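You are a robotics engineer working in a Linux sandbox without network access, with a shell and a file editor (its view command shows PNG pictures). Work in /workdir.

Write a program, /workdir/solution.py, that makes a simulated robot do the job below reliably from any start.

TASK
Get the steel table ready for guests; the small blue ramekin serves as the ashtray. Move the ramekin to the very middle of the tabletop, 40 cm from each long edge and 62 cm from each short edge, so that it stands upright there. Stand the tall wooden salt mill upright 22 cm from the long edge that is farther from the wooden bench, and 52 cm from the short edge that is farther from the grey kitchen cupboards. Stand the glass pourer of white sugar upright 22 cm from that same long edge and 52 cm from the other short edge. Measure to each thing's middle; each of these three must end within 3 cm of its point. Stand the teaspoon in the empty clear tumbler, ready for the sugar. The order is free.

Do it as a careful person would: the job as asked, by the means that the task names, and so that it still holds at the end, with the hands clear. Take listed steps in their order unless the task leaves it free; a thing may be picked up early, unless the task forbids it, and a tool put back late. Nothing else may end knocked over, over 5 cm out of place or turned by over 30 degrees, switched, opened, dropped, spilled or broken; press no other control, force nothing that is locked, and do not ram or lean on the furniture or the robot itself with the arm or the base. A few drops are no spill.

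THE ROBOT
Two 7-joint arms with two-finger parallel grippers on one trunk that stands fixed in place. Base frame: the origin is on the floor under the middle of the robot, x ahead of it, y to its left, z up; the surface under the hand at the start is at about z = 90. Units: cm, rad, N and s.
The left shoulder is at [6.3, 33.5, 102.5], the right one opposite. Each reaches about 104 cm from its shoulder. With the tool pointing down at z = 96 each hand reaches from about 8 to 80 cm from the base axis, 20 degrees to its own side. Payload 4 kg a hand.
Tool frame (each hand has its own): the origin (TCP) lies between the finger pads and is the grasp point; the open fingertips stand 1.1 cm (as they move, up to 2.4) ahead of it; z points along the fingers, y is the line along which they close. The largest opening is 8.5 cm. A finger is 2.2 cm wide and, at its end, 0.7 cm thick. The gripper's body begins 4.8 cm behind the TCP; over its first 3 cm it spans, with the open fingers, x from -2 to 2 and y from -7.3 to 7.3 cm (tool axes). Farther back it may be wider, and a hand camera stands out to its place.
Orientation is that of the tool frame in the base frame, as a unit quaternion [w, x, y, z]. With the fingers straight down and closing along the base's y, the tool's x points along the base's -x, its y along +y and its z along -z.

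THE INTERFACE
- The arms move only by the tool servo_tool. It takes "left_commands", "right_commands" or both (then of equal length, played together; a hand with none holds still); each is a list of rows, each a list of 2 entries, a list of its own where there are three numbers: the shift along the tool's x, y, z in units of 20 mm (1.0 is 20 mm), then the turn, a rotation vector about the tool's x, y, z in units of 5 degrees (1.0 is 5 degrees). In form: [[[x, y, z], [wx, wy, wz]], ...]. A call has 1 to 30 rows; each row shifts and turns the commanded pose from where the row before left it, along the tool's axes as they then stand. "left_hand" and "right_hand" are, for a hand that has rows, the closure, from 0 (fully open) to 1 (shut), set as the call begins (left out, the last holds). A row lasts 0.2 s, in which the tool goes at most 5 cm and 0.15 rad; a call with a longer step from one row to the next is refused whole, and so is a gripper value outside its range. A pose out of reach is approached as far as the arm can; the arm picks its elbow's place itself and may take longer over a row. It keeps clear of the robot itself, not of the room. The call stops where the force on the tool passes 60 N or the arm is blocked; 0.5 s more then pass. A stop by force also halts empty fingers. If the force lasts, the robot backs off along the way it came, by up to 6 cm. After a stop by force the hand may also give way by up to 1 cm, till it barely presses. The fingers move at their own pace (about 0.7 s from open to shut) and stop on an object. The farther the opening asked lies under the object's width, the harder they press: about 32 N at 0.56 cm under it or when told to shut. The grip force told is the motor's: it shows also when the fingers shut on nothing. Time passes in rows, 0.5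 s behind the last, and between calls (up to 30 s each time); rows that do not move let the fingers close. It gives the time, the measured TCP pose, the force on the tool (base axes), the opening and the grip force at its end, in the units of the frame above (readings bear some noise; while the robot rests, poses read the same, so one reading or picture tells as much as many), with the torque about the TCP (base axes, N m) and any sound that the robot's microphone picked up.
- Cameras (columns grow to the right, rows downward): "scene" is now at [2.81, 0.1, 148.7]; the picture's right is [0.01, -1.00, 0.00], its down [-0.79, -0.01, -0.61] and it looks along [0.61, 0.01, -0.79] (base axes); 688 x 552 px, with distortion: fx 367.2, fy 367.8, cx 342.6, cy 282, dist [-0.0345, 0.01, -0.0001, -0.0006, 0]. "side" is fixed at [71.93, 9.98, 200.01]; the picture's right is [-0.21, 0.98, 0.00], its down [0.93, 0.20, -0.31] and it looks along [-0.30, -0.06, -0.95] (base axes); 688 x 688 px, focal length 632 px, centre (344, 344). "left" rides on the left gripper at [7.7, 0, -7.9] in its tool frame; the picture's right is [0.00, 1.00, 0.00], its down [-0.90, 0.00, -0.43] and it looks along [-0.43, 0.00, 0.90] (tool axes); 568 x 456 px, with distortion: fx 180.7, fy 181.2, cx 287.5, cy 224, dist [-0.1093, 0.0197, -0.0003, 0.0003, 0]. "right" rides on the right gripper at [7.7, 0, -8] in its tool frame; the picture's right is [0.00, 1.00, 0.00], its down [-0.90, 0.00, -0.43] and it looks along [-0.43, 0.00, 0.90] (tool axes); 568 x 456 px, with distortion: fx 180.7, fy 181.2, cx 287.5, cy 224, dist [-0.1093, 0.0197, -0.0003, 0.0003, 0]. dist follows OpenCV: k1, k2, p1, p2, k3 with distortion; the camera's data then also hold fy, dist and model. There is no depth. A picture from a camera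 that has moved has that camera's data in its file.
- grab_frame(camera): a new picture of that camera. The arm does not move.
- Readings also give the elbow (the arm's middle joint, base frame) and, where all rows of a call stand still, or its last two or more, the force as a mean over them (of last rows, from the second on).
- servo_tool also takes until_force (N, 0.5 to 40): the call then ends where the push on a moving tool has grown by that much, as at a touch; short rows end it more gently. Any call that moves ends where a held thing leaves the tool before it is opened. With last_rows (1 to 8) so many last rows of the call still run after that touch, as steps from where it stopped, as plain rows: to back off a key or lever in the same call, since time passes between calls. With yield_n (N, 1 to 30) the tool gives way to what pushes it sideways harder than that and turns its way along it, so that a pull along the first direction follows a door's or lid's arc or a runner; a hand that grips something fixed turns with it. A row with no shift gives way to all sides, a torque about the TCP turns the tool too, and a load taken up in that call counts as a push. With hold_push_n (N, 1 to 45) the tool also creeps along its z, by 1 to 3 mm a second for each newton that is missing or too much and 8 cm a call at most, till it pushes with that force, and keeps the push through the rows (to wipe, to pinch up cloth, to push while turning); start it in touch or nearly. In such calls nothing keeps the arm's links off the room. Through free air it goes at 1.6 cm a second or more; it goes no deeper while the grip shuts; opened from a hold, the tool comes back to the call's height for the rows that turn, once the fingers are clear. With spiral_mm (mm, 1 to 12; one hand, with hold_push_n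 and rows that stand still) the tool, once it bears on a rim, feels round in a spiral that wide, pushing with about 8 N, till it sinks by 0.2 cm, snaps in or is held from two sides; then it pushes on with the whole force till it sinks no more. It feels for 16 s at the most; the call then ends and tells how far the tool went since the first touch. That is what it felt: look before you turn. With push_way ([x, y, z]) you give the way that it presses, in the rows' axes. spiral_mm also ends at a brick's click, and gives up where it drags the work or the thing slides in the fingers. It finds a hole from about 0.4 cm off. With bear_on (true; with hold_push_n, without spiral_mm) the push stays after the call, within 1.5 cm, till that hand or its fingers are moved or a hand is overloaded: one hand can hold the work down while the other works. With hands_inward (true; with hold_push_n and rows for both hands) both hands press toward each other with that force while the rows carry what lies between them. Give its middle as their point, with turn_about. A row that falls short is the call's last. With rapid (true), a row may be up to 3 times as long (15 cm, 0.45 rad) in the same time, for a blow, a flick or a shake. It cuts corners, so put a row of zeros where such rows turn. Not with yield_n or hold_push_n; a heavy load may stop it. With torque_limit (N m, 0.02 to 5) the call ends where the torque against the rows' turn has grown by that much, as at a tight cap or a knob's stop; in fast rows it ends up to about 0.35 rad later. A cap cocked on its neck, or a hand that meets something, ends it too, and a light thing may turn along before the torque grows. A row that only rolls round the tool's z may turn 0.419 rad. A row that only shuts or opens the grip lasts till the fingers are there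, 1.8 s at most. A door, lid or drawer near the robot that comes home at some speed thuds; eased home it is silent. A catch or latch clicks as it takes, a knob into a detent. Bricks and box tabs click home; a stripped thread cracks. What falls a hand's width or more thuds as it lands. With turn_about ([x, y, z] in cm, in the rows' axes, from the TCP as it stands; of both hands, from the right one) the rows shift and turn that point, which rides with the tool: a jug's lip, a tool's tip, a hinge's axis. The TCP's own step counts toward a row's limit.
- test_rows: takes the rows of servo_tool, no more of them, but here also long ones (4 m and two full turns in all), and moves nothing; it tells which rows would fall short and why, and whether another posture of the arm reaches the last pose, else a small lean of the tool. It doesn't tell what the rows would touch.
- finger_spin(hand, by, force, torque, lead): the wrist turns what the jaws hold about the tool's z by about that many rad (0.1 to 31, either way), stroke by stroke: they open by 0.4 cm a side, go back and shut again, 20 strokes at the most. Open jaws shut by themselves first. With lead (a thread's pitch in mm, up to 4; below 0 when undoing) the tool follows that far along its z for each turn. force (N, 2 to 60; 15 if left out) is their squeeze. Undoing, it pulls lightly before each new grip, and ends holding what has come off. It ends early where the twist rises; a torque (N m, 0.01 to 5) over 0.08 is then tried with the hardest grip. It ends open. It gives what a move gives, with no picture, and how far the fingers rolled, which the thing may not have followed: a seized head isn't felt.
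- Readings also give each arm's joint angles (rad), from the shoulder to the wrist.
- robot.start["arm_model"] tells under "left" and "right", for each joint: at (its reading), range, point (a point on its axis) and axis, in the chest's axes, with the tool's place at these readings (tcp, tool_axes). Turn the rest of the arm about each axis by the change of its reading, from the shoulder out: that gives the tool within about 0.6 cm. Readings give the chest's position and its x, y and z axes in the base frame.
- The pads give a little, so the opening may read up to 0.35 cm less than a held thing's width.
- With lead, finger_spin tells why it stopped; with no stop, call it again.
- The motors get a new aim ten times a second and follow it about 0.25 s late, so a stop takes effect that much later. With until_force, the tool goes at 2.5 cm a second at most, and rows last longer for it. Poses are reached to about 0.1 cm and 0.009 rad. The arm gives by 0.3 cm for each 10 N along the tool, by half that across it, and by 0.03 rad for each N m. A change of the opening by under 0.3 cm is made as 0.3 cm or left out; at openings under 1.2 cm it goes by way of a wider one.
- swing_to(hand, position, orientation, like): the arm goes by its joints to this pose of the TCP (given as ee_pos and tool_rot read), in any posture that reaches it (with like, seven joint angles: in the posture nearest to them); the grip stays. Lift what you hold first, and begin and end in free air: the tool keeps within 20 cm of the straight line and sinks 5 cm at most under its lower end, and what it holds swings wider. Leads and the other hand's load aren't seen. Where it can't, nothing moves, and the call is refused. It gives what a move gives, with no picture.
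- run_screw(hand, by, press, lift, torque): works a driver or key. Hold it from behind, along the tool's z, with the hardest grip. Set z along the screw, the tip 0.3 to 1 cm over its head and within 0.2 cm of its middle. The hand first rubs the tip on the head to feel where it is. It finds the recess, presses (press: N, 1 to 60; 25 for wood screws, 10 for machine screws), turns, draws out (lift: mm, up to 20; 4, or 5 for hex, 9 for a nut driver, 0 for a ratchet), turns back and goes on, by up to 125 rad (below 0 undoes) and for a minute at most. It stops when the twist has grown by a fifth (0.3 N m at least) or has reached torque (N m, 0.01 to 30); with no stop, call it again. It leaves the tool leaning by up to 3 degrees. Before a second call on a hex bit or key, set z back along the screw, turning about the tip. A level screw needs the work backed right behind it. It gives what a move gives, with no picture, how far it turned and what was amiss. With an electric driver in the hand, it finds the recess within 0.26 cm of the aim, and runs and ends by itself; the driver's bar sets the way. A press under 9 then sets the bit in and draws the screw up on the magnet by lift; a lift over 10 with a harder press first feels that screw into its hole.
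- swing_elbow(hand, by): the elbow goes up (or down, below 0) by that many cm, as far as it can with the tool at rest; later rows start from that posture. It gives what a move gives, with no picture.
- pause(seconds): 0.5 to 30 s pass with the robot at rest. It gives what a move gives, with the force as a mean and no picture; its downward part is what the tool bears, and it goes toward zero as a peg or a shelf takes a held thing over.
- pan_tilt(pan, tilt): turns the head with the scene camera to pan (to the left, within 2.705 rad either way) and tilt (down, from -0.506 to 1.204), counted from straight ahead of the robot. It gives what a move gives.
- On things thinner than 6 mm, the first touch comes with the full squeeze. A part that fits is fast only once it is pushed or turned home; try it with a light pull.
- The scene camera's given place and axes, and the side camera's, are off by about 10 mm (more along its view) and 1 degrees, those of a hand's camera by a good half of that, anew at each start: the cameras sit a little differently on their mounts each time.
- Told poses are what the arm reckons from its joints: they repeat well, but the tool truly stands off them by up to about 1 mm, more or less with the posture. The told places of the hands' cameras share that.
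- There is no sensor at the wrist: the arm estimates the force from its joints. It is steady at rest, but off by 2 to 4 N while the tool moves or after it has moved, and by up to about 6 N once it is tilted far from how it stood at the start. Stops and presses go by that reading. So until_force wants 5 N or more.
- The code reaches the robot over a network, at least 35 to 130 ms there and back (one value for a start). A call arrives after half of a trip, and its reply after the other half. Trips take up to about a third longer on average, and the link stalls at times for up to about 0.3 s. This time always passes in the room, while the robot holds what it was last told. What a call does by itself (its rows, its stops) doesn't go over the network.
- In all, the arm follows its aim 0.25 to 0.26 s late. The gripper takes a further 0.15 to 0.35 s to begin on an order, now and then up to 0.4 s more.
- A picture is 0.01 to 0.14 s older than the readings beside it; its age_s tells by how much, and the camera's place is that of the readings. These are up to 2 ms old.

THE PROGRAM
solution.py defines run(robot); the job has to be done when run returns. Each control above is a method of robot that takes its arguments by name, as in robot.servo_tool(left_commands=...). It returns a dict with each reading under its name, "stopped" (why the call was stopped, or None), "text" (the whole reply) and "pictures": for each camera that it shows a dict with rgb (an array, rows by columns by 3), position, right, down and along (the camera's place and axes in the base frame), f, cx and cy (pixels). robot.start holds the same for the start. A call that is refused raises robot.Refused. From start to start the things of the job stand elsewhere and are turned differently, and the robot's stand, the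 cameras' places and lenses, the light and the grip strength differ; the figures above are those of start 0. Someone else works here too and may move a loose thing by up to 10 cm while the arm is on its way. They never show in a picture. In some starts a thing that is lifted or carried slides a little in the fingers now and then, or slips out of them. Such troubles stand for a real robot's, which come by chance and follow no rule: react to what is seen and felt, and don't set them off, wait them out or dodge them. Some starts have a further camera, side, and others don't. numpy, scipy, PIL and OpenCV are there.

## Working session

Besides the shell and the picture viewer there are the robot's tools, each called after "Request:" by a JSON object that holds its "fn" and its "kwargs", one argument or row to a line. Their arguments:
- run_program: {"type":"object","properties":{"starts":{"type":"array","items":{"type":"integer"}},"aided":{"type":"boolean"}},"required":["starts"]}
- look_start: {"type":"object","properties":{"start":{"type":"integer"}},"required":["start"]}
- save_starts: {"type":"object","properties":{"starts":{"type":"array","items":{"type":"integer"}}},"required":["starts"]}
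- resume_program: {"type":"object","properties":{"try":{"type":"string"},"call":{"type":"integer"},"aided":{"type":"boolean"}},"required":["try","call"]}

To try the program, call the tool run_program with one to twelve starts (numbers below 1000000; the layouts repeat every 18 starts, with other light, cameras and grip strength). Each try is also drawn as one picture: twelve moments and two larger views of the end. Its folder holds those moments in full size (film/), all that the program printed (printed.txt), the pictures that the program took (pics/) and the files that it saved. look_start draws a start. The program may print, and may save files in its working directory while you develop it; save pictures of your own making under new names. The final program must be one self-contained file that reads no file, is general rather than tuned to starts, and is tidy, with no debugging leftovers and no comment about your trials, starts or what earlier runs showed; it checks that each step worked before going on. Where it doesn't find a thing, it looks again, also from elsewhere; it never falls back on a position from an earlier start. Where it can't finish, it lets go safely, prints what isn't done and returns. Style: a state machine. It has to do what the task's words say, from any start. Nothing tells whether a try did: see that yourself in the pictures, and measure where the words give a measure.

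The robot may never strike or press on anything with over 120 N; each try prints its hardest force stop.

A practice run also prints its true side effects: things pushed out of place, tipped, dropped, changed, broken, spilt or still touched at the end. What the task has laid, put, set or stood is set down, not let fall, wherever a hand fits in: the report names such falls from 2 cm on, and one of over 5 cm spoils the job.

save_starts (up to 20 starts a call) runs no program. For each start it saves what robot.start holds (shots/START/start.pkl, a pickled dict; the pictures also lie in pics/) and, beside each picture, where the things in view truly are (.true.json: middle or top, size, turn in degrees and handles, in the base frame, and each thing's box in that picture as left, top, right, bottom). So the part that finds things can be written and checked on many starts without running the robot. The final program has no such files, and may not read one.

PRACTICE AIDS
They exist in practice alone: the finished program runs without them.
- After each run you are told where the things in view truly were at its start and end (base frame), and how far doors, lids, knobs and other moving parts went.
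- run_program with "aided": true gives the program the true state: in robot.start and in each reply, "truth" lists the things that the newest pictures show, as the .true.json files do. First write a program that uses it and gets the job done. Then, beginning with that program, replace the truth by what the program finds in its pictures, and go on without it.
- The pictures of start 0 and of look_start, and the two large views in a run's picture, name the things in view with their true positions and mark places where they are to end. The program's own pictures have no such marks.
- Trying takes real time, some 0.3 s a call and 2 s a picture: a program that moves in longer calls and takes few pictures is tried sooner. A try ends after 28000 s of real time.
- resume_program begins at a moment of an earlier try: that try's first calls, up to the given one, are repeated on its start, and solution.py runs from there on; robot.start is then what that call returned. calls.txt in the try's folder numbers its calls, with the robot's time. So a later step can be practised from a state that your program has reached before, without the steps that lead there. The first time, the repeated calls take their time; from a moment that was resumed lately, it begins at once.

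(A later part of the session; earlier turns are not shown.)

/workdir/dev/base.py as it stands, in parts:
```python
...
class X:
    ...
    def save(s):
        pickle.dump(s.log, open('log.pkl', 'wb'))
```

View /workdir/runs/023_start118/film.png

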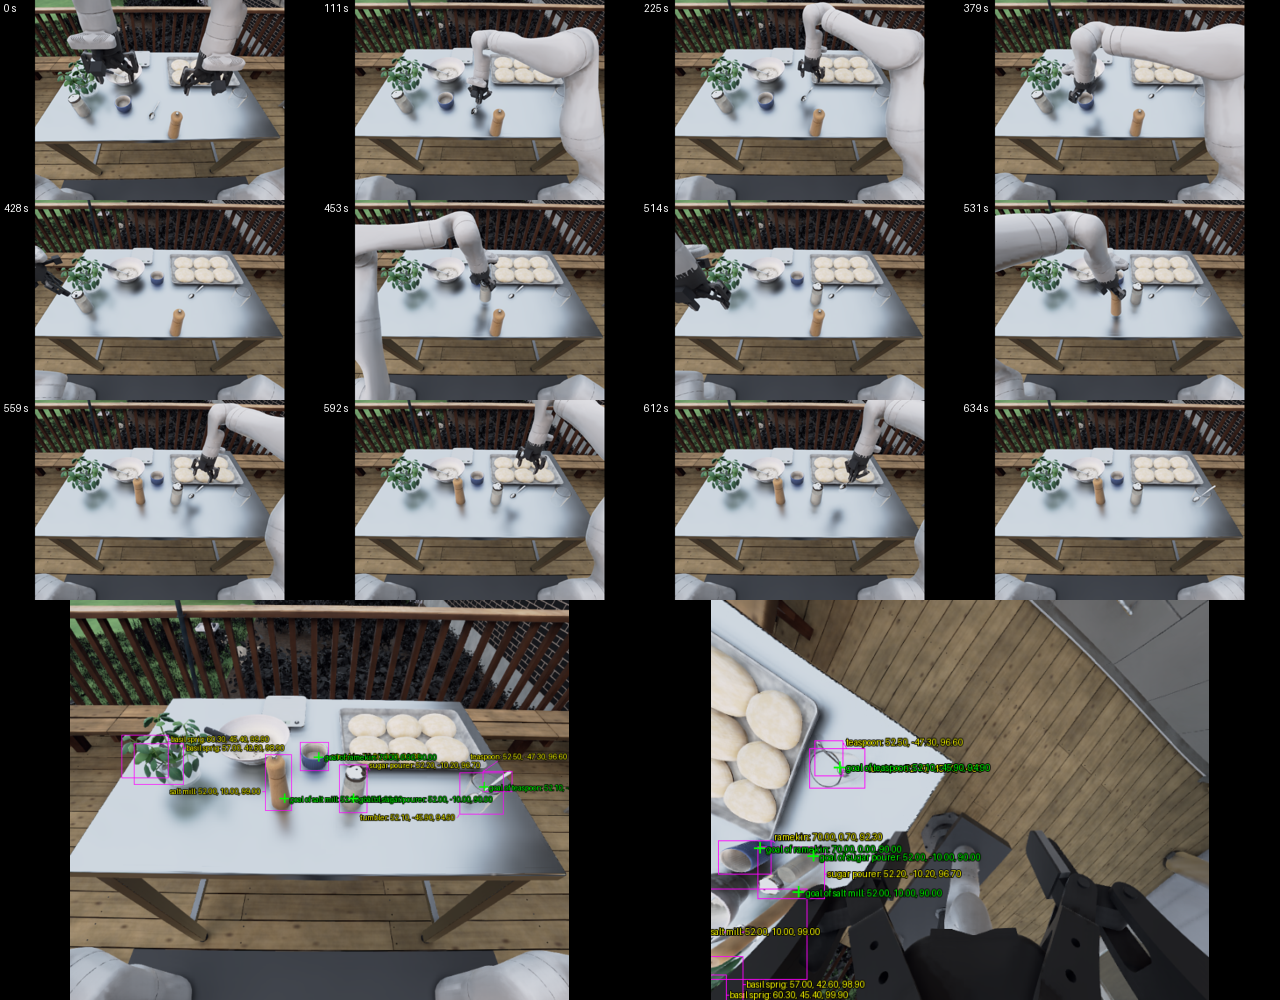

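```bash
cd /workdir; cat dev/at.py; ls runs/023_start118 runs/023_start118/pics | head -40; awk '{printf "%s:%s:%s ", $1,$2,substr($4,1,5)}' runs/023_start118/calls.txt | fold -w 200; cat runs/023_start118/pics/$(ls runs/023_start118/pics | grep json | sed -n 40p)
```

```text
# at.py RUN:count,count,... ... : hand pictures at debug counts (#n), cropped -> /tmp/a.png
import sys,glob,re
from PIL import Image
rows=[]
for a in sys.argv[1:]:
    run,cs=a.split(':'); calls=[l.split() for l in open(f'/workdir/runs/{run}/calls.txt')]
    real=[int(c[0]) for c in calls if 'test_rows' not in c]
    fs=sorted(glob.glob(f'/workdir/runs/{run}/pics/*.png')); fs=[f for f in fs if not f.split('/')[-1].startswith('000')]
    grabs=[i+1 for i,c in enumerate([c for c in calls if 'test_rows' not in c]) if 'grab_frame' in c]
    row=[]
    for c in cs.split(','):
        full=c.endswith('f'); c=int(c.rstrip('f')); k=min(range(len(grabs)),key=lambda i:abs(grabs[i]-c)); im=Image.open(fs[k]).convert('RGB')
        row.append(im.resize((250,200)) if full or 'scene' in fs[k] else im.crop((207,100,367,300)))
    rows.append(row)
W=Image.new('RGB',(max(sum(i.width for i in r) for r in rows),200*len(rows)))
for k,r in enumerate(rows):
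    x=0
    for i in r: W.paste(i,(x,200*k)); x+=i.width
W.save('/tmp/a.png')
runs/023_start118:
calls.txt
film
film.png
pics
printed.txt
solution.py

runs/023_start118/pics:
000_left.json
000_left.png
000_right.json
000_right.png
000_scene.json
000_scene.png
000_side.json
000_side.png
002_left.json
002_left.png
003_right.json
003_right.png
006_left.json
006_left.png
007_right.json
007_right.png
009_left.json
009_left.png
010_right.json
010_right.png
012_left.json
012_left.png
013_right.json
013_right.png
017_scene.json
017_scene.png
020_scene.json
020_scene.png
022_scene.json
022_scene.png
024_scene.json
1:4.8:servo 2:4.9:grab_ 3:5.0:grab_ 4:9.9:servo 5:10.0:grab_ 6:10.1:grab_ 7:11.7:servo 8:11.7:grab_ 9:11.8:grab_ 10:13.5:servo 11:13.6:grab_ 12:13.7:grab_ 13:17.3:servo 14:18.3:pan_t 15:18.4:grab_ 16:
30.8:pan_t 17:30.8:grab_ 18:32.5:pan_t 19:32.5:grab_ 20:33.9:pan_t 21:34.0:grab_ 22:53.7:grab_ 23:83.8:test_ 24:85.5:servo 25:91.1:servo 26:96.5:servo 27:96.5:grab_ 28:96.6:grab_ 29:98.4:servo 30:98.5
:grab_ 31:98.6:grab_ 32:100.2:servo 33:101.8:servo 34:101.8:grab_ 35:104.9:servo 36:108.2:servo 37:109.5:servo 38:109.6:grab_ 39:111.0:servo 40:111.0:grab_ 41:111.2:grab_ 42:113.1:servo 43:113.1:grab_
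 44:113.3:grab_ 45:114.7:servo 46:114.7:grab_ 47:114.8:grab_ 48:116.8:servo 49:116.8:grab_ 50:117.0:grab_ 51:118.9:servo 52:120.1:servo 53:122.3:servo 54:124.0:servo 55:129.5:servo 56:134.8:servo 57:1
34.9:grab_ 58:153.4:test_ 59:158.6:servo 60:163.8:servo 61:163.8:grab_ 62:164.0:grab_ 63:165.9:servo 64:166.0:grab_ 65:166.2:grab_ 66:167.8:servo 67:169.3:servo 68:169.4:grab_ 69:170.4:servo 70:172.6:
servo 71:174.5:servo 72:175.7:servo 73:181.1:servo 74:186.5:servo 75:186.5:grab_ 76:216.5:test_ 77:218.2:servo 78:223.4:servo 79:223.4:grab_ 80:223.6:grab_ 81:225.2:servo 82:225.2:grab_ 83:225.4:grab_
 84:227.0:servo 85:228.6:servo 86:228.6:grab_ 87:231.8:servo 88:235.2:servo 89:236.6:servo 90:236.6:grab_ 91:238.0:servo 92:238.0:grab_ 93:238.2:grab_ 94:239.8:servo 95:239.9:grab_ 96:240.0:grab_ 97:2
41.9:servo 98:243.1:servo 99:245.3:servo 100:246.9:servo 101:247.9:servo 102:248.7:servo 103:249.5:servo 104:249.5:grab_ 105:253.1:servo 106:253.2:grab_ 107:254.5:servo 108:255.3:servo 109:256.3:servo
 110:260.2:servo 111:262.4:servo 112:262.5:grab_ 113:263.8:servo 114:268.7:servo 115:271.5:servo 116:271.6:grab_ 117:276.2:servo 118:276.2:grab_ 119:279.4:servo 120:284.0:servo 121:284.1:grab_ 122:289
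.0:servo 123:314.6:test_ 124:316.4:servo 125:319.8:servo 126:323.2:servo 127:323.2:grab_ 128:323.4:grab_ 129:325.4:servo 130:325.4:grab_ 131:325.6:grab_ 132:327.3:servo 133:328.9:servo 134:329.0:grab_
 135:332.0:servo 136:335.1:servo 137:336.6:servo 138:336.7:grab_ 139:338.1:servo 140:338.1:grab_ 141:338.2:grab_ 142:340.2:servo 143:340.2:grab_ 144:340.4:grab_ 145:342.7:servo 146:342.7:grab_ 147:342
.9:grab_ 148:345.0:servo 149:345.1:grab_ 150:345.2:grab_ 151:347.1:servo 152:348.2:servo 153:350.6:servo 154:352.3:servo 155:358.7:servo 156:358.8:grab_ 157:369.8:test_ 158:376.1:servo 159:376.2:grab_
 160:376.3:grab_ 161:378.4:servo 162:378.4:grab_ 163:378.6:grab_ 164:380.1:servo 165:381.7:servo 166:381.8:grab_ 167:385.2:servo 168:386.6:servo 169:386.6:grab_ 170:388.0:servo 171:388.1:grab_ 172:388
.2:grab_ 173:389.6:servo 174:389.7:grab_ 175:389.8:grab_ 176:392.6:servo 177:392.7:grab_ 178:392.8:grab_ 179:395.4:servo 180:395.5:grab_ 181:395.6:grab_ 182:398.4:servo 183:398.4:grab_ 184:398.6:grab_
 185:402.6:servo 186:403.8:servo 187:405.9:servo 188:407.5:servo 189:409.3:servo 190:412.9:servo 191:416.2:servo 192:418.1:servo 193:418.2:grab_ 194:420.7:test_ 195:425.9:servo 196:425.9:grab_ 197:426
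.1:grab_ 198:427.6:servo 199:427.7:grab_ 200:427.8:grab_ 201:428.8:servo 202:430.3:servo 203:430.4:grab_ 204:433.8:servo 205:435.7:servo 206:435.8:grab_ 207:437.1:servo 208:437.2:grab_ 209:437.3:grab_
 210:438.7:servo 211:438.8:grab_ 212:438.9:grab_ 213:441.2:servo 214:441.3:grab_ 215:441.4:grab_ 216:443.8:servo 217:443.8:grab_ 218:444.0:grab_ 219:446.4:servo 220:446.4:grab_ 221:446.5:grab_ 222:448
.7:servo 223:448.8:grab_ 224:448.9:grab_ 225:450.4:servo 226:450.5:grab_ 227:450.6:grab_ 228:451.0:test_ 229:451.0:test_ 230:451.1:test_ 231:451.1:test_ 232:451.3:test_ 233:451.4:test_ 234:451.4:test_
 235:451.5:test_ 236:451.6:test_ 237:453.0:servo 238:453.0:grab_ 239:453.2:grab_ 240:457.7:servo 241:459.1:servo 242:461.4:servo 243:462.1:servo 244:463.5:servo 245:468.7:servo 246:468.8:grab_ 247:471
.6:test_ 248:477.4:servo 249:477.4:grab_ 250:477.5:grab_ 251:479.1:servo 252:479.2:grab_ 253:479.3:grab_ 254:480.3:servo 255:481.9:servo 256:481.9:grab_ 257:485.2:servo 258:487.1:servo 259:487.1:grab_
 260:488.5:servo 261:488.6:grab_ 262:488.7:grab_ 263:490.1:servo 264:490.1:grab_ 265:490.3:grab_ 266:492.2:servo 267:492.3:grab_ 268:492.4:grab_ 269:497.0:servo 270:498.3:servo 271:500.7:servo 272:501
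.5:servo 273:502.9:servo 274:508.7:servo 275:508.7:grab_ 276:510.2:test_ 277:513.4:servo 278:513.4:grab_ 279:513.5:grab_ 280:516.9:servo 281:516.9:grab_ 282:517.1:grab_ 283:518.0:servo 284:519.6:servo
 285:519.6:grab_ 286:522.9:servo 287:525.0:servo 288:525.0:grab_ 289:526.4:servo 290:526.5:grab_ 291:526.6:grab_ 292:528.0:servo 293:528.1:grab_ 294:528.2:grab_ 295:531.1:servo 296:531.1:grab_ 297:531
.2:grab_ 298:534.0:servo 299:534.0:grab_ 300:534.1:grab_ 301:538.6:servo 302:540.0:servo 303:542.1:servo 304:542.9:servo 305:548.1:servo 306:548.1:grab_ 307:552.0:test_ 308:556.4:servo 309:556.5:grab_
 310:556.6:grab_ 311:558.4:servo 312:558.4:grab_ 313:558.6:grab_ 314:560.1:servo 315:561.6:servo 316:561.7:grab_ 317:565.0:servo 318:568.4:servo 319:569.7:servo 320:569.8:grab_ 321:571.2:servo 322:571
.2:grab_ 323:571.3:grab_ 324:573.1:servo 325:573.1:grab_ 326:573.3:grab_ 327:575.1:servo 328:576.3:servo 329:578.5:servo 330:580.2:servo 331:584.4:servo 332:584.5:grab_ 333:587.9:test_ 334:592.3:servo
 335:592.4:grab_ 336:592.5:grab_ 337:594.0:servo 338:594.0:grab_ 339:594.2:grab_ 340:595.9:servo 341:597.5:servo 342:597.5:grab_ 343:600.7:servo 344:604.2:servo 345:605.5:servo 346:605.6:grab_ 347:607
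.0:servo 348:607.0:grab_ 349:607.2:grab_ 350:609.7:servo 351:609.7:grab_ 352:609.9:grab_ 353:611.6:servo 354:611.7:grab_ 355:611.8:grab_ 356:614.3:servo 357:614.4:grab_ 358:614.5:grab_ 359:617.0:servo
 360:617.1:grab_ 361:617.2:grab_ 362:623.4:servo 363:624.7:servo 364:627.1:servo 365:628.7:servo 366:628.7:grab_ 367:630.9:servo 368:634.2:servo 369:634.3:grab_ {"position": [2.89, -0.01, 148.81], "right": [-0.0014, -1.0, 0.0], "down": [-0.7828, 0.0011, -0.6223], "along": [0.6223, -0.0009, -0.7828], "f": 365.5, "cx": 342.6, "cy": 282.0, "fy": 366.0, "dist": [-0.0345, 0.01, -0.0001, -0.0006, 0], "model": "radial", "age_s": 0.068}
```

```bash
cd /workdir; python3 - <<'EOF'
import glob, json
from PIL import Image, ImageDraw
run='runs/023_start118'
calls=[l.split() for l in open(run+'/calls.txt')]
fs=sorted(f for f in glob.glob(run+'/pics/*.png') if not f.split('/')[-1].startswith('000'))
grabs=[int(c[0]) for c in calls if 'grab_frame' in c]
print(len(fs),len(grabs))
m=dict(zip(grabs,fs))
rows=[[34,38,40,43,46,49],[86,90,92,95,104],[134,138,140,143,146,149],[316,320,322,325],[342,346,348,351,354,357,360]]
W=Image.new('RGB',(7*200,5*230))
for r,row in enumerate(rows):
    for k,c in enumerate(row):
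        im=Image.open(m[c]).convert('RGB').crop((207,130,367,314)).resize((200,230),Image.LANCZOS)
        j=json.load(open(m[c].replace('.png','.json')))
        ImageDraw.Draw(im).text((2,2),f"{c} {[round(v,1) for v in j['position']]}",fill=(255,0,0))
        W.paste(im,(200*k,230*r))
W.save('/tmp/a.png')
EOF
```

```text
162 162
```

View /tmp/a.png

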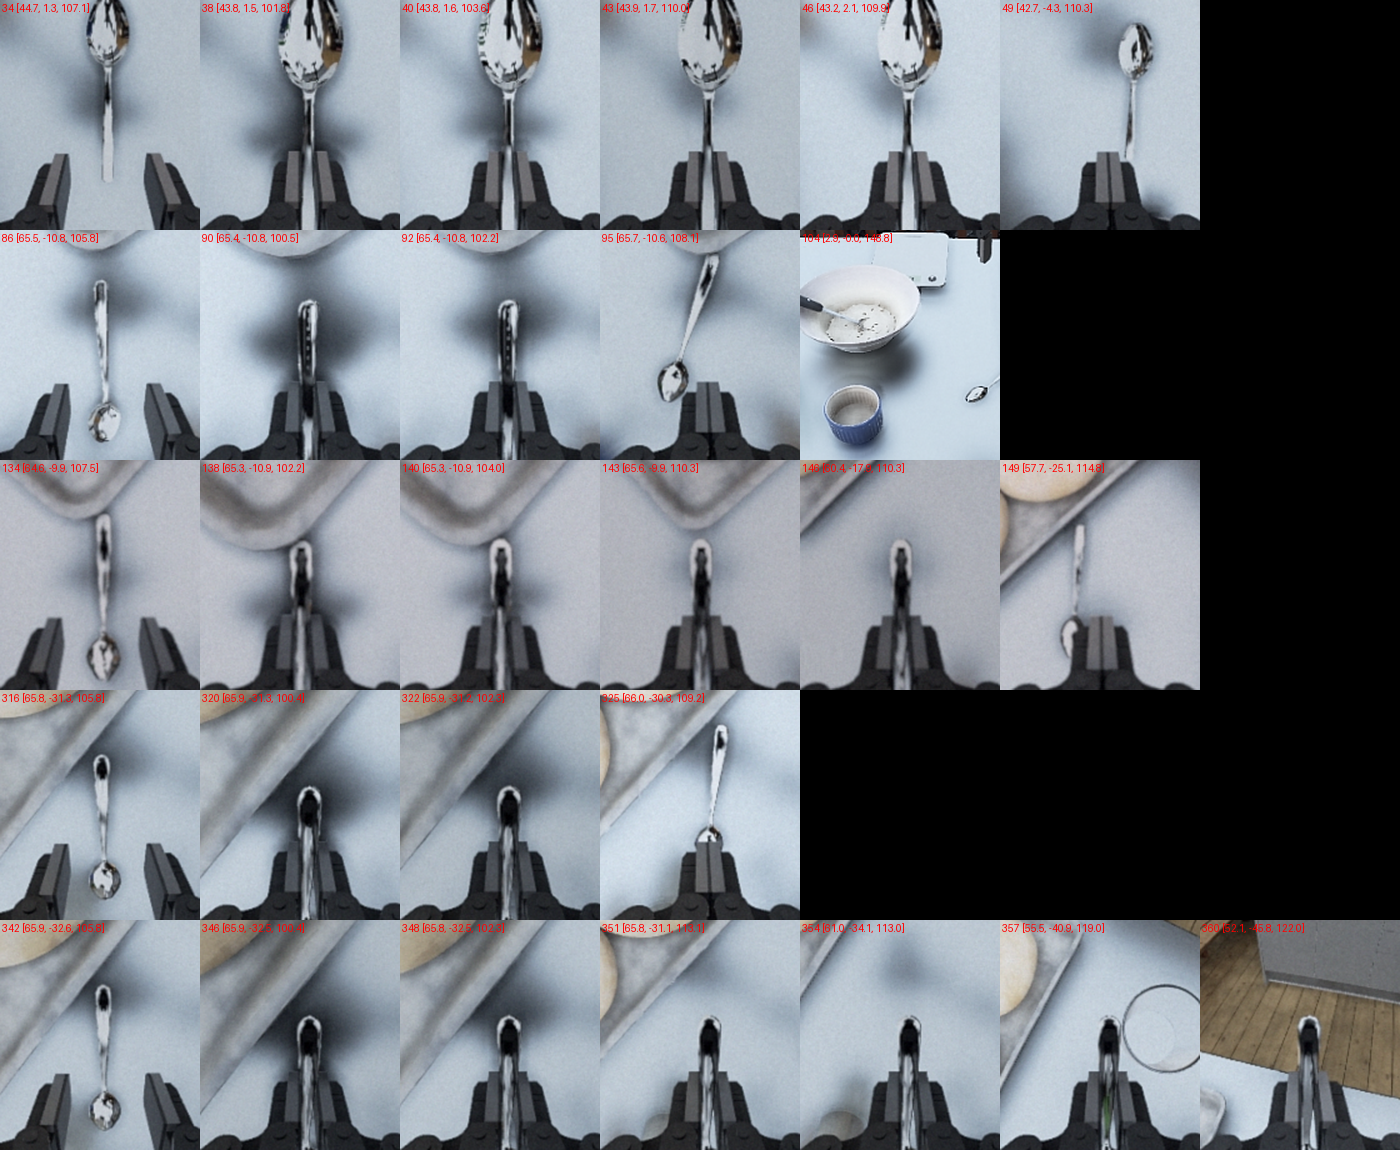

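Request:
{"fn": "run_program", "kwargs": {
  "starts": [120,121,122,123,124,125,126,127,128,129,130,131]
}}

```text
start 120: the program ran to its end; ended at 246 s after 173 calls; force stops 0; side effects: none; picture: runs/024_start120/film.png
truly, at the start (base frame, cm): ramekin middle [37.2, 30.6, 92.3], turned -165.0 degrees; steel table top [70.0, 0.0, 90.0], turned -90.0 degrees; salt mill middle [43.8, -4.2, 99.0], turned 101.0 degrees; sugar pourer middle [48.7, 20.9, 96.7], turned -92.0 degrees; teaspoon middle [35.6, 8.8, 90.7], turned 166.0 degrees; tumbler middle [46.9, -41.9, 94.6], turned 167.0 degrees; basil sprig middle [61.2, 36.3, 99.7], turned -111.0 degrees; basil sprig middle [57.0, 42.6, 98.9], turned -85.0 degrees; basil sprig middle [60.3, 45.4, 99.9], turned -103.0 degrees; basil sprig middle [67.7, 39.4, 98.6], turned -92.0 degrees; wide glass middle [62.5, 41.6, 95.0], turned -90.0 degrees; serving spoon middle [73.1, 24.9, 95.5], turned -87.0 degrees; basil sprig middle [67.3, 44.3, 99.5], turned -92.0 degrees; flour bowl middle [73.5, 20.4, 94.0], turned -90.0 degrees
truly, at the end (base frame, cm): ramekin middle [70.4, 0.6, 92.3], turned -159.0 degrees; steel table top [70.0, 0.0, 90.0], turned -90.0 degrees; salt mill middle [52.2, 9.8, 99.0], turned 102.0 degrees; sugar pourer middle [52.1, -9.8, 96.7], turned -91.0 degrees; teaspoon middle [47.6, -43.0, 96.7], turned 116.0 degrees; tumbler middle [46.9, -41.9, 94.6], turned 167.0 degrees; basil sprig middle [60.3, 45.4, 99.9], turned -103.0 degrees; basil sprig middle [57.0, 42.6, 98.9], turned -85.0 degrees
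truly, parts that move: kitchen scale tare button slides from 0 (shut) to 2 (open) mm: -0 at the start, -0 to -0 on the way, -0 at the end
The table is ready.

start 121: the program ran to its end; ended at 984 s after 450 calls; force stops 0; side effects: teaspoon on the floor; picture: runs/024_start121/film.png
truly, at the start (base frame, cm): ramekin middle [39.8, 18.1, 92.3], turned -142.0 degrees; steel table top [70.0, 5.0, 90.0], turned -90.0 degrees; salt mill middle [37.2, -24.2, 99.0], turned 6.0 degrees; sugar pourer middle [33.1, 34.5, 96.7], turned -172.0 degrees; teaspoon middle [37.1, 1.9, 90.7], turned 47.0 degrees; tumbler middle [47.6, -48.0, 94.6], turned 36.0 degrees; basil sprig middle [61.2, 41.3, 99.7], turned -111.0 degrees
truly, at the end (base frame, cm): ramekin middle [70.3, 5.6, 92.3], turned -120.0 degrees; steel table top [70.0, 5.0, 90.0], turned -90.0 degrees; salt mill middle [52.0, 15.2, 99.0], turned 4.0 degrees; sugar pourer middle [52.1, -4.8, 96.7], turned -171.0 degrees; teaspoon middle [30.1, -1.8, 0.8], turned 176.0 degrees; tumbler middle [47.6, -48.0, 94.6], turned 36.0 degrees; basil sprig middle [57.0, 47.6, 98.9], turned -85.0 degrees; basil sprig middle [60.3, 50.4, 99.9], turned -103.0 degrees
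truly, parts that move: kitchen scale tare button slides from 0 (shut) to 2 (open) mm: -0 at the start, -0 to -0 on the way, -0 at the end
The teaspoon slipped out of the fingers.
The teaspoon slipped out of the fingers.
Not done: teaspoon

start 122: the program ran to its end; ended at 369 s after 212 calls; force stops 0; side effects: none; picture: runs/024_start122/film.png
truly, at the start (base frame, cm): ramekin middle [36.3, 25.9, 92.3], turned 140.0 degrees; steel table top [70.0, 0.0, 90.0], turned -90.0 degrees; salt mill middle [51.9, -9.3, 99.0], turned 29.0 degrees; sugar pourer middle [53.0, 22.0, 96.7], turned -105.0 degrees; teaspoon middle [37.2, 8.3, 90.7], turned -142.0 degrees; tumbler middle [52.5, -48.8, 94.6], turned -93.0 degrees; basil sprig middle [61.2, 36.3, 99.7], turned -111.0 degrees; basil sprig middle [57.0, 42.6, 98.9], turned -85.0 degrees; basil sprig middle [60.3, 45.4, 99.9], turned -103.0 degrees
truly, at the end (base frame, cm): ramekin middle [70.3, 0.3, 92.3], turned 146.0 degrees; steel table top [70.0, 0.0, 90.0], turned -90.0 degrees; salt mill middle [52.2, 10.1, 99.0], turned 29.0 degrees; sugar pourer middle [52.2, -10.1, 96.7], turned -105.0 degrees; teaspoon middle [53.4, -49.7, 96.7], turned 138.0 degrees; tumbler middle [52.5, -48.8, 94.6], turned -93.0 degrees; basil sprig middle [60.3, 45.4, 99.9], turned -103.0 degrees; basil sprig middle [57.0, 42.6, 98.9], turned -85.0 degrees
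truly, parts that move: kitchen scale tare button slides from 0 (shut) to 2 (open) mm: -0 at the start, -0 to -0 on the way, -0 at the end
The table is ready.

start 123: the program ran to its end; ended at 376 s after 254 calls; force stops 0; side effects: none; picture: runs/024_start123/film.png
truly, at the start (base frame, cm): ramekin middle [40.5, 31.6, 92.3], turned -50.0 degrees; steel table top [75.0, -5.0, 90.0], turned -90.0 degrees; salt mill middle [43.8, -38.1, 99.0], turned 22.0 degrees; sugar pourer middle [55.6, 16.0, 96.7], turned 29.0 degrees; teaspoon middle [44.7, 10.4, 90.7], turned 82.0 degrees; tumbler middle [55.9, -37.7, 94.6], turned 47.0 degrees; basil sprig middle [66.2, 31.3, 99.7], turned -111.0 degrees; basil sprig middle [62.0, 37.6, 98.9], turned -85.0 degrees; basil sprig middle [65.3, 40.4, 99.9], turned -103.0 degrees
truly, at the end (base frame, cm): ramekin middle [75.1, -3.9, 92.3], turned -42.0 degrees; steel table top [75.0, -5.0, 90.0], turned -90.0 degrees; salt mill middle [57.1, 5.5, 99.0], turned 23.0 degrees; sugar pourer middle [57.0, -14.6, 96.7], turned 31.0 degrees; teaspoon middle [55.5, -39.0, 96.7], turned 89.0 degrees; tumbler middle [55.9, -37.7, 94.6], turned 47.0 degrees
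truly, parts that move: kitchen scale tare button slides from 0 (shut) to 2 (open) mm: -0 at the start, -0 to -0 on the way, -0 at the end
The table is ready.

start 124: the program ran to its end; ended at 246 s after 172 calls; force stops 0; side effects: none; picture: runs/024_start124/film.png
truly, at the start (base frame, cm): ramekin middle [54.3, 10.6, 92.3], turned 179.0 degrees; steel table top [70.0, 0.0, 90.0], turned -90.0 degrees; salt mill middle [35.5, -33.9, 99.0], turned 177.0 degrees; sugar pourer middle [40.0, 37.3, 96.7], turned -24.0 degrees; teaspoon middle [45.1, -1.2, 90.7], turned 166.0 degrees; tumbler middle [45.8, -32.4, 94.6], turned -156.0 degrees; basil sprig middle [61.2, 36.3, 99.7], turned -111.0 degrees; basil sprig middle [57.0, 42.6, 98.9], turned -85.0 degrees; basil sprig middle [60.3, 45.4, 99.9], turned -103.0 degrees; basil sprig middle [67.7, 39.4, 98.6], turned -92.0 degrees
truly, at the end (base frame, cm): ramekin middle [70.6, 0.5, 92.3], turned -173.0 degrees; steel table top [70.0, 0.0, 90.0], turned -90.0 degrees; salt mill middle [52.1, 10.0, 99.0], turned 177.0 degrees; sugar pourer middle [52.3, -9.9, 96.7], turned -24.0 degrees; teaspoon middle [46.2, -33.8, 96.7], turned 90.0 degrees; tumbler middle [45.9, -32.5, 94.6], turned -156.0 degrees; basil sprig middle [60.3, 45.4, 99.9], turned -103.0 degrees; basil sprig middle [57.0, 42.6, 98.9], turned -85.0 degrees
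truly, parts that move: kitchen scale tare button slides from 0 (shut) to 2 (open) mm: -0 at the start, -0 to -0 on the way, -0 at the end
The table is ready.

start 125: the program ran to its end; ended at 288 s after 182 calls; force stops 0; side effects: none; picture: runs/024_start125/film.png
truly, at the start (base frame, cm): ramekin middle [42.6, 27.3, 92.3], turned 112.0 degrees; steel table top [75.0, 0.0, 90.0], turned -90.0 degrees; salt mill middle [57.9, -11.3, 99.0], turned -9.0 degrees; sugar pourer middle [59.7, 19.1, 96.7], turned -156.0 degrees; teaspoon middle [44.6, 12.9, 90.7], turned -54.0 degrees; tumbler middle [60.4, -49.3, 94.6], turned -2.0 degrees; basil sprig middle [66.2, 36.3, 99.7], turned -111.0 degrees; basil sprig middle [62.0, 42.6, 98.9], turned -85.0 degrees
truly, at the end (base frame, cm): ramekin middle [75.2, 0.7, 92.3], turned 104.0 degrees; steel table top [75.0, 0.0, 90.0], turned -90.0 degrees; salt mill middle [57.2, 10.1, 99.0], turned -8.0 degrees; sugar pourer middle [57.1, -9.5, 96.7], turned -156.0 degrees; teaspoon middle [60.8, -48.2, 96.7], turned -121.0 degrees; tumbler middle [60.4, -49.3, 94.6], turned -2.0 degrees
truly, parts that move: kitchen scale tare button slides from 0 (shut) to 2 (open) mm: -0 at the start, -0 to -0 on the way, -0 at the end
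The table is ready.

start 126: the program ran to its end; ended at 216 s after 159 calls; force stops 0; side effects: none; picture: runs/024_start126/film.png
truly, at the start (base frame, cm): ramekin middle [52.1, 0.4, 92.3], turned -163.0 degrees; steel table top [70.0, 0.0, 90.0], turned -90.0 degrees; salt mill middle [54.5, -23.0, 99.0], turned -91.0 degrees; sugar pourer middle [38.0, 43.1, 96.7], turned -113.0 degrees; teaspoon middle [39.3, 6.2, 90.7], turned -51.0 degrees; tumbler middle [33.9, -33.3, 94.6], turned 171.0 degrees; basil sprig middle [61.2, 36.3, 99.7], turned -111.0 degrees; basil sprig middle [57.0, 42.6, 98.9], turned -85.0 degrees
truly, at the end (base frame, cm): ramekin middle [70.2, 0.3, 92.3], turned -160.0 degrees; steel table top [70.0, 0.0, 90.0], turned -90.0 degrees; salt mill middle [52.2, 10.1, 99.0], turned -90.0 degrees; sugar pourer middle [52.2, -9.8, 96.7], turned -112.0 degrees; teaspoon middle [34.0, -32.0, 96.7], turned -90.0 degrees; tumbler middle [33.9, -33.3, 94.6], turned 171.0 degrees; basil sprig middle [60.3, 45.4, 99.9], turned -103.0 degrees; basil sprig middle [57.0, 42.6, 98.9], turned -85.0 degrees
truly, parts that move: kitchen scale tare button slides from 0 (shut) to 2 (open) mm: -0 at the start, -0 to -0 on the way, -0 at the end
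The table is ready.

start 127: the program ran to its end; ended at 308 s after 198 calls; force stops 0; side effects: none; picture: runs/024_start127/film.png
truly, at the start (base frame, cm): ramekin middle [47.9, 13.3, 92.3], turned 89.0 degrees; steel table top [65.0, 5.0, 90.0], turned -90.0 degrees; salt mill middle [46.3, -9.6, 99.0], turned -44.0 degrees; sugar pourer middle [45.5, 25.0, 96.7], turned 80.0 degrees; teaspoon middle [32.6, 9.7, 90.7], turned 161.0 degrees; tumbler middle [47.9, -30.3, 94.6], turned 23.0 degrees; basil sprig middle [56.2, 41.3, 99.7], turned -111.0 degrees; basil sprig middle [52.0, 47.6, 98.9], turned -85.0 degrees; dough ball middle [70.0, -13.0, 91.7]; basil sprig middle [55.3, 50.4, 99.9], turned -103.0 degrees
truly, at the end (base frame, cm): ramekin middle [65.0, 4.8, 92.3], turned 69.0 degrees; steel table top [65.0, 5.0, 90.0], turned -90.0 degrees; salt mill middle [47.4, 16.6, 99.0], turned -43.0 degrees; sugar pourer middle [47.1, -4.5, 96.7], turned 86.0 degrees; teaspoon middle [48.6, -31.4, 96.7], turned 132.0 degrees; tumbler middle [47.9, -30.3, 94.6], turned 23.0 degrees; basil sprig middle [55.3, 50.4, 99.9], turned -103.0 degrees; basil sprig middle [52.0, 47.6, 98.9], turned -85.0 degrees; basil sprig middle [56.2, 41.3, 99.7], turned -111.0 degrees; basil sprig middle [62.3, 49.3, 99.5], turned -92.0 degrees
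truly, parts that move: kitchen scale tare button slides from 0 (shut) to 2 (open) mm: -0 at the start, -0 to -0 on the way, -0 at the end
The table is ready.

start 128: the program ran to its end; ended at 239 s after 168 calls; force stops 0; side effects: none; picture: runs/024_start128/film.png
truly, at the start (base frame, cm): ramekin middle [58.6, 5.8, 92.3], turned -49.0 degrees; steel table top [75.0, 0.0, 90.0], turned -90.0 degrees; salt mill middle [58.6, -14.0, 99.0], turned -2.0 degrees; sugar pourer middle [51.3, 36.8, 96.7], turned 175.0 degrees; teaspoon middle [39.8, 7.1, 90.7], turned 112.0 degrees; tumbler middle [51.5, -52.7, 94.6], turned -80.0 degrees; basil sprig middle [66.2, 36.3, 99.7], turned -111.0 degrees; basil sprig middle [62.0, 42.6, 98.9], turned -85.0 degrees
truly, at the end (base frame, cm): ramekin middle [75.5, 0.8, 92.3], turned -39.0 degrees; steel table top [75.0, 0.0, 90.0], turned -90.0 degrees; salt mill middle [57.3, 10.4, 99.0], turned -2.0 degrees; sugar pourer middle [57.0, -9.7, 96.7], turned 174.0 degrees; teaspoon middle [51.8, -53.9, 96.7], turned 104.0 degrees; tumbler middle [51.5, -52.7, 94.6], turned -80.0 degrees
truly, parts that move: kitchen scale tare button slides from 0 (shut) to 2 (open) mm: -0 at the start, -0 to -0 on the way, -0 at the end
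The table is ready.

start 129: the program ran to its end; ended at 307 s after 200 calls; force stops 0; side effects: none; picture: runs/024_start129/film.png
truly, at the start (base frame, cm): ramekin middle [58.4, 6.6, 92.3], turned -50.0 degrees; steel table top [75.0, -5.0, 90.0], turned -90.0 degrees; salt mill middle [59.2, -13.8, 99.0], turned -144.0 degrees; sugar pourer middle [40.1, 19.1, 96.7], turned 151.0 degrees; teaspoon middle [59.5, -5.5, 90.7], turned 169.0 degrees; tumbler middle [43.9, -56.1, 94.6], turned 66.0 degrees; basil sprig middle [66.2, 31.3, 99.7], turned -111.0 degrees; basil sprig middle [62.0, 37.6, 98.9], turned -85.0 degrees
truly, at the end (base frame, cm): ramekin middle [75.5, -4.4, 92.3], turned -90.0 degrees; steel table top [75.0, -5.0, 90.0], turned -90.0 degrees; salt mill middle [57.0, 5.1, 99.0], turned -144.0 degrees; sugar pourer middle [57.1, -15.0, 96.7], turned 151.0 degrees; teaspoon middle [45.1, -55.7, 96.7], turned -152.0 degrees; tumbler middle [43.9, -56.1, 94.6], turned 66.0 degrees
truly, parts that move: kitchen scale tare button slides from 0 (shut) to 2 (open) mm: -0 at the start, -0 to -0 on the way, -0 at the end
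The teaspoon slipped out of the fingers.
The table is ready.

start 130: the program ran to its end; ended at 221 s after 162 calls; force stops 0; side effects: none; picture: runs/024_start130/film.png
truly, at the start (base frame, cm): ramekin middle [48.8, 21.7, 92.3], turned -112.0 degrees; steel table top [70.0, 5.0, 90.0], turned -90.0 degrees; salt mill middle [57.7, -3.0, 99.0], turned -38.0 degrees; sugar pourer middle [38.5, 36.7, 96.7], turned -75.0 degrees; teaspoon middle [41.0, 1.2, 90.7], turned -66.0 degrees; tumbler middle [55.7, -40.4, 94.6], turned 117.0 degrees; basil sprig middle [61.2, 41.3, 99.7], turned -111.0 degrees; basil sprig middle [57.0, 47.6, 98.9], turned -85.0 degrees
truly, at the end (base frame, cm): ramekin middle [70.5, 5.2, 92.3], turned -108.0 degrees; steel table top [70.0, 5.0, 90.0], turned -90.0 degrees; salt mill middle [52.3, 14.7, 99.0], turned -41.0 degrees; sugar pourer middle [52.2, -5.0, 96.7], turned -75.0 degrees; teaspoon middle [56.2, -39.2, 96.7], turned -109.0 degrees; tumbler middle [55.7, -40.4, 94.6], turned 117.0 degrees; basil sprig middle [57.0, 47.6, 98.9], turned -85.0 degrees; basil sprig middle [60.3, 50.4, 99.9], turned -103.0 degrees
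truly, parts that move: kitchen scale tare button slides from 0 (shut) to 2 (open) mm: -0 at the start, -0 to -0 on the way, -0 at the end
The table is ready.

start 131: the program ran to its end; ended at 253 s after 172 calls; force stops 0; side effects: none; picture: runs/024_start131/film.png
truly, at the start (base frame, cm): ramekin middle [44.7, 42.7, 92.3], turned 16.0 degrees; steel table top [75.0, 5.0, 90.0], turned -90.0 degrees; salt mill middle [42.6, -25.8, 99.0], turned -152.0 degrees; sugar pourer middle [59.3, 25.4, 96.7], turned 155.0 degrees; teaspoon middle [44.7, -11.7, 90.7], turned -51.0 degrees; tumbler middle [61.7, -15.5, 94.6], turned 93.0 degrees; basil sprig middle [66.2, 41.3, 99.7], turned -111.0 degrees
truly, at the end (base frame, cm): ramekin middle [75.6, 5.6, 92.3], turned 10.0 degrees; steel table top [75.0, 5.0, 90.0], turned -90.0 degrees; salt mill middle [57.3, 15.1, 99.0], turned -152.0 degrees; sugar pourer middle [57.3, -4.9, 96.7], turned 140.0 degrees; teaspoon middle [61.6, -14.2, 96.7], turned -94.0 degrees; tumbler middle [61.7, -15.5, 94.6], turned 93.0 degrees; basil sprig middle [62.0, 47.6, 98.9], turned -85.0 degrees
truly, parts that move: kitchen scale tare button slides from 0 (shut) to 2 (open) mm: -0 at the start, -0 to -0 on the way, -0 at the end
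The table is ready.
```

```bash
cd /workdir; cat > dev/strip_pics.py <<'EOF'
# strip_pics.py RUN first last [full] : all hand pictures between two call numbers -> /tmp/a.png
import sys, glob, json
from PIL import Image, ImageDraw
run='/workdir/runs/'+sys.argv[1]; a,b=int(sys.argv[2]),int(sys.argv[3]); mode=sys.argv[4] if len(sys.argv)>4 else 'crop'
calls=[l.split() for l in open(run+'/calls.txt')]
fs=sorted(f for f in glob.glob(run+'/pics/*.png') if not f.split('/')[-1].startswith('000'))
grabs=[(int(c[0]),c[1]) for c in calls if 'grab_frame' in c]
ims=[]
for (c,t),f in zip(grabs,fs):
    if a<=c<=b and (('scene' in f)==(mode=='scene')):
        im=Image.open(f).convert('RGB')
        im=im.crop((187,100,387,330)) if mode=='crop' else im.resize((350,280))
        j=json.load(open(f.replace('.png','.json')))
        ImageDraw.Draw(im).text((2,2),f"{c} {t}s {[round(v,1) for v in j['position']]}",fill=(255,0,0))
        ims.append(im)
n=1400//ims[0].width
W=Image.new('RGB',(1400,ims[0].height*((len(ims)+n-1)//n)))
for k,im in enumerate(ims): W.paste(im,(im.width*(k%n),im.height*(k//n)))
W.save('/tmp/a.png')
EOF
awk 'NR<=150{printf "%s:%s:%s ", $1,$2,substr($4,1,2)}' runs/024_start121/calls.txt | fold -w 200; python3 dev/strip_pics.py 024_start121 17 125
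```

```text
1:4.8:se 2:5.0:gr 3:5.1:gr 4:10.2:se 5:10.3:gr 6:10.5:gr 7:12.3:se 8:12.4:gr 9:12.6:gr 10:14.4:se 11:14.5:gr 12:14.7:gr 13:18.1:se 14:19.3:pa 15:19.4:gr 16:33.0:gr 17:43.7:te 18:47.0:se 19:50.3:se 20:
50.5:gr 21:50.7:gr 22:52.7:se 23:52.9:gr 24:53.1:gr 25:54.9:se 26:56.5:se 27:56.7:gr 28:59.8:se 29:63.2:se 30:64.7:se 31:64.8:gr 32:66.3:se 33:66.4:gr 34:66.7:gr 35:68.3:se 36:68.5:gr 37:68.7:gr 38:70
.6:se 39:71.8:se 40:74.1:se 41:75.7:se 42:76.9:se 43:80.2:se 44:84.0:se 45:84.1:gr 46:87.9:te 47:91.1:se 48:94.4:se 49:94.5:gr 50:94.7:gr 51:96.7:se 52:96.8:gr 53:97.0:gr 54:98.9:se 55:100.5:se 56:100
.7:gr 57:103.7:se 58:107.2:se 59:108.6:se 60:108.7:gr 61:110.2:se 62:110.3:gr 63:110.5:gr 64:112.8:se 65:112.9:gr 66:113.1:gr 67:115.1:se 68:116.3:se 69:118.5:se 70:120.2:se 71:123.4:se 72:127.3:se 73
:127.4:gr 74:133.9:se 75:136.5:se 76:136.7:gr 77:141.2:se 78:141.3:gr 79:145.9:se 80:146.0:gr 81:150.7:se 82:153.5:se 83:153.6:gr 84:159.0:se 85:163.7:se 86:164.0:gr 87:167.2:se 88:167.4:gr 89:171.7:s
e 90:177.6:se 91:177.7:gr 92:184.7:se 93:197.2:te 94:203.0:se 95:203.2:gr 96:203.3:gr 97:205.6:se 98:205.7:gr 99:205.9:gr 100:207.8:se 101:209.4:se 102:209.6:gr 103:210.5:se 104:212.9:se 105:214.6:se 
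106:216.0:se 107:221.8:se 108:222.0:gr 109:228.1:se 110:228.2:gr 111:232.2:se 112:236.2:se 113:238.4:se 114:238.5:gr 115:243.1:se 116:243.2:gr 117:247.9:se 118:250.8:se 119:250.9:gr 120:256.1:se 121:2
60.8:se 122:260.9:gr 123:264.6:se 124:264.7:gr 125:269.0:se 126:275.1:sw 127:281.0:se 128:281.1:gr 129:288.1:se 130:300.0:te 131:303.9:se 132:307.1:se 133:307.2:gr 134:307.5:gr 135:310.1:se 136:310.2:
gr 137:310.4:gr 138:312.0:se 139:313.6:se 140:313.8:gr 141:317.1:se 142:318.5:se 143:318.6:gr 144:320.1:se 145:320.2:gr 146:320.4:gr 147:321.8:se 148:321.9:gr 149:322.1:gr 150:324.6:se 
```

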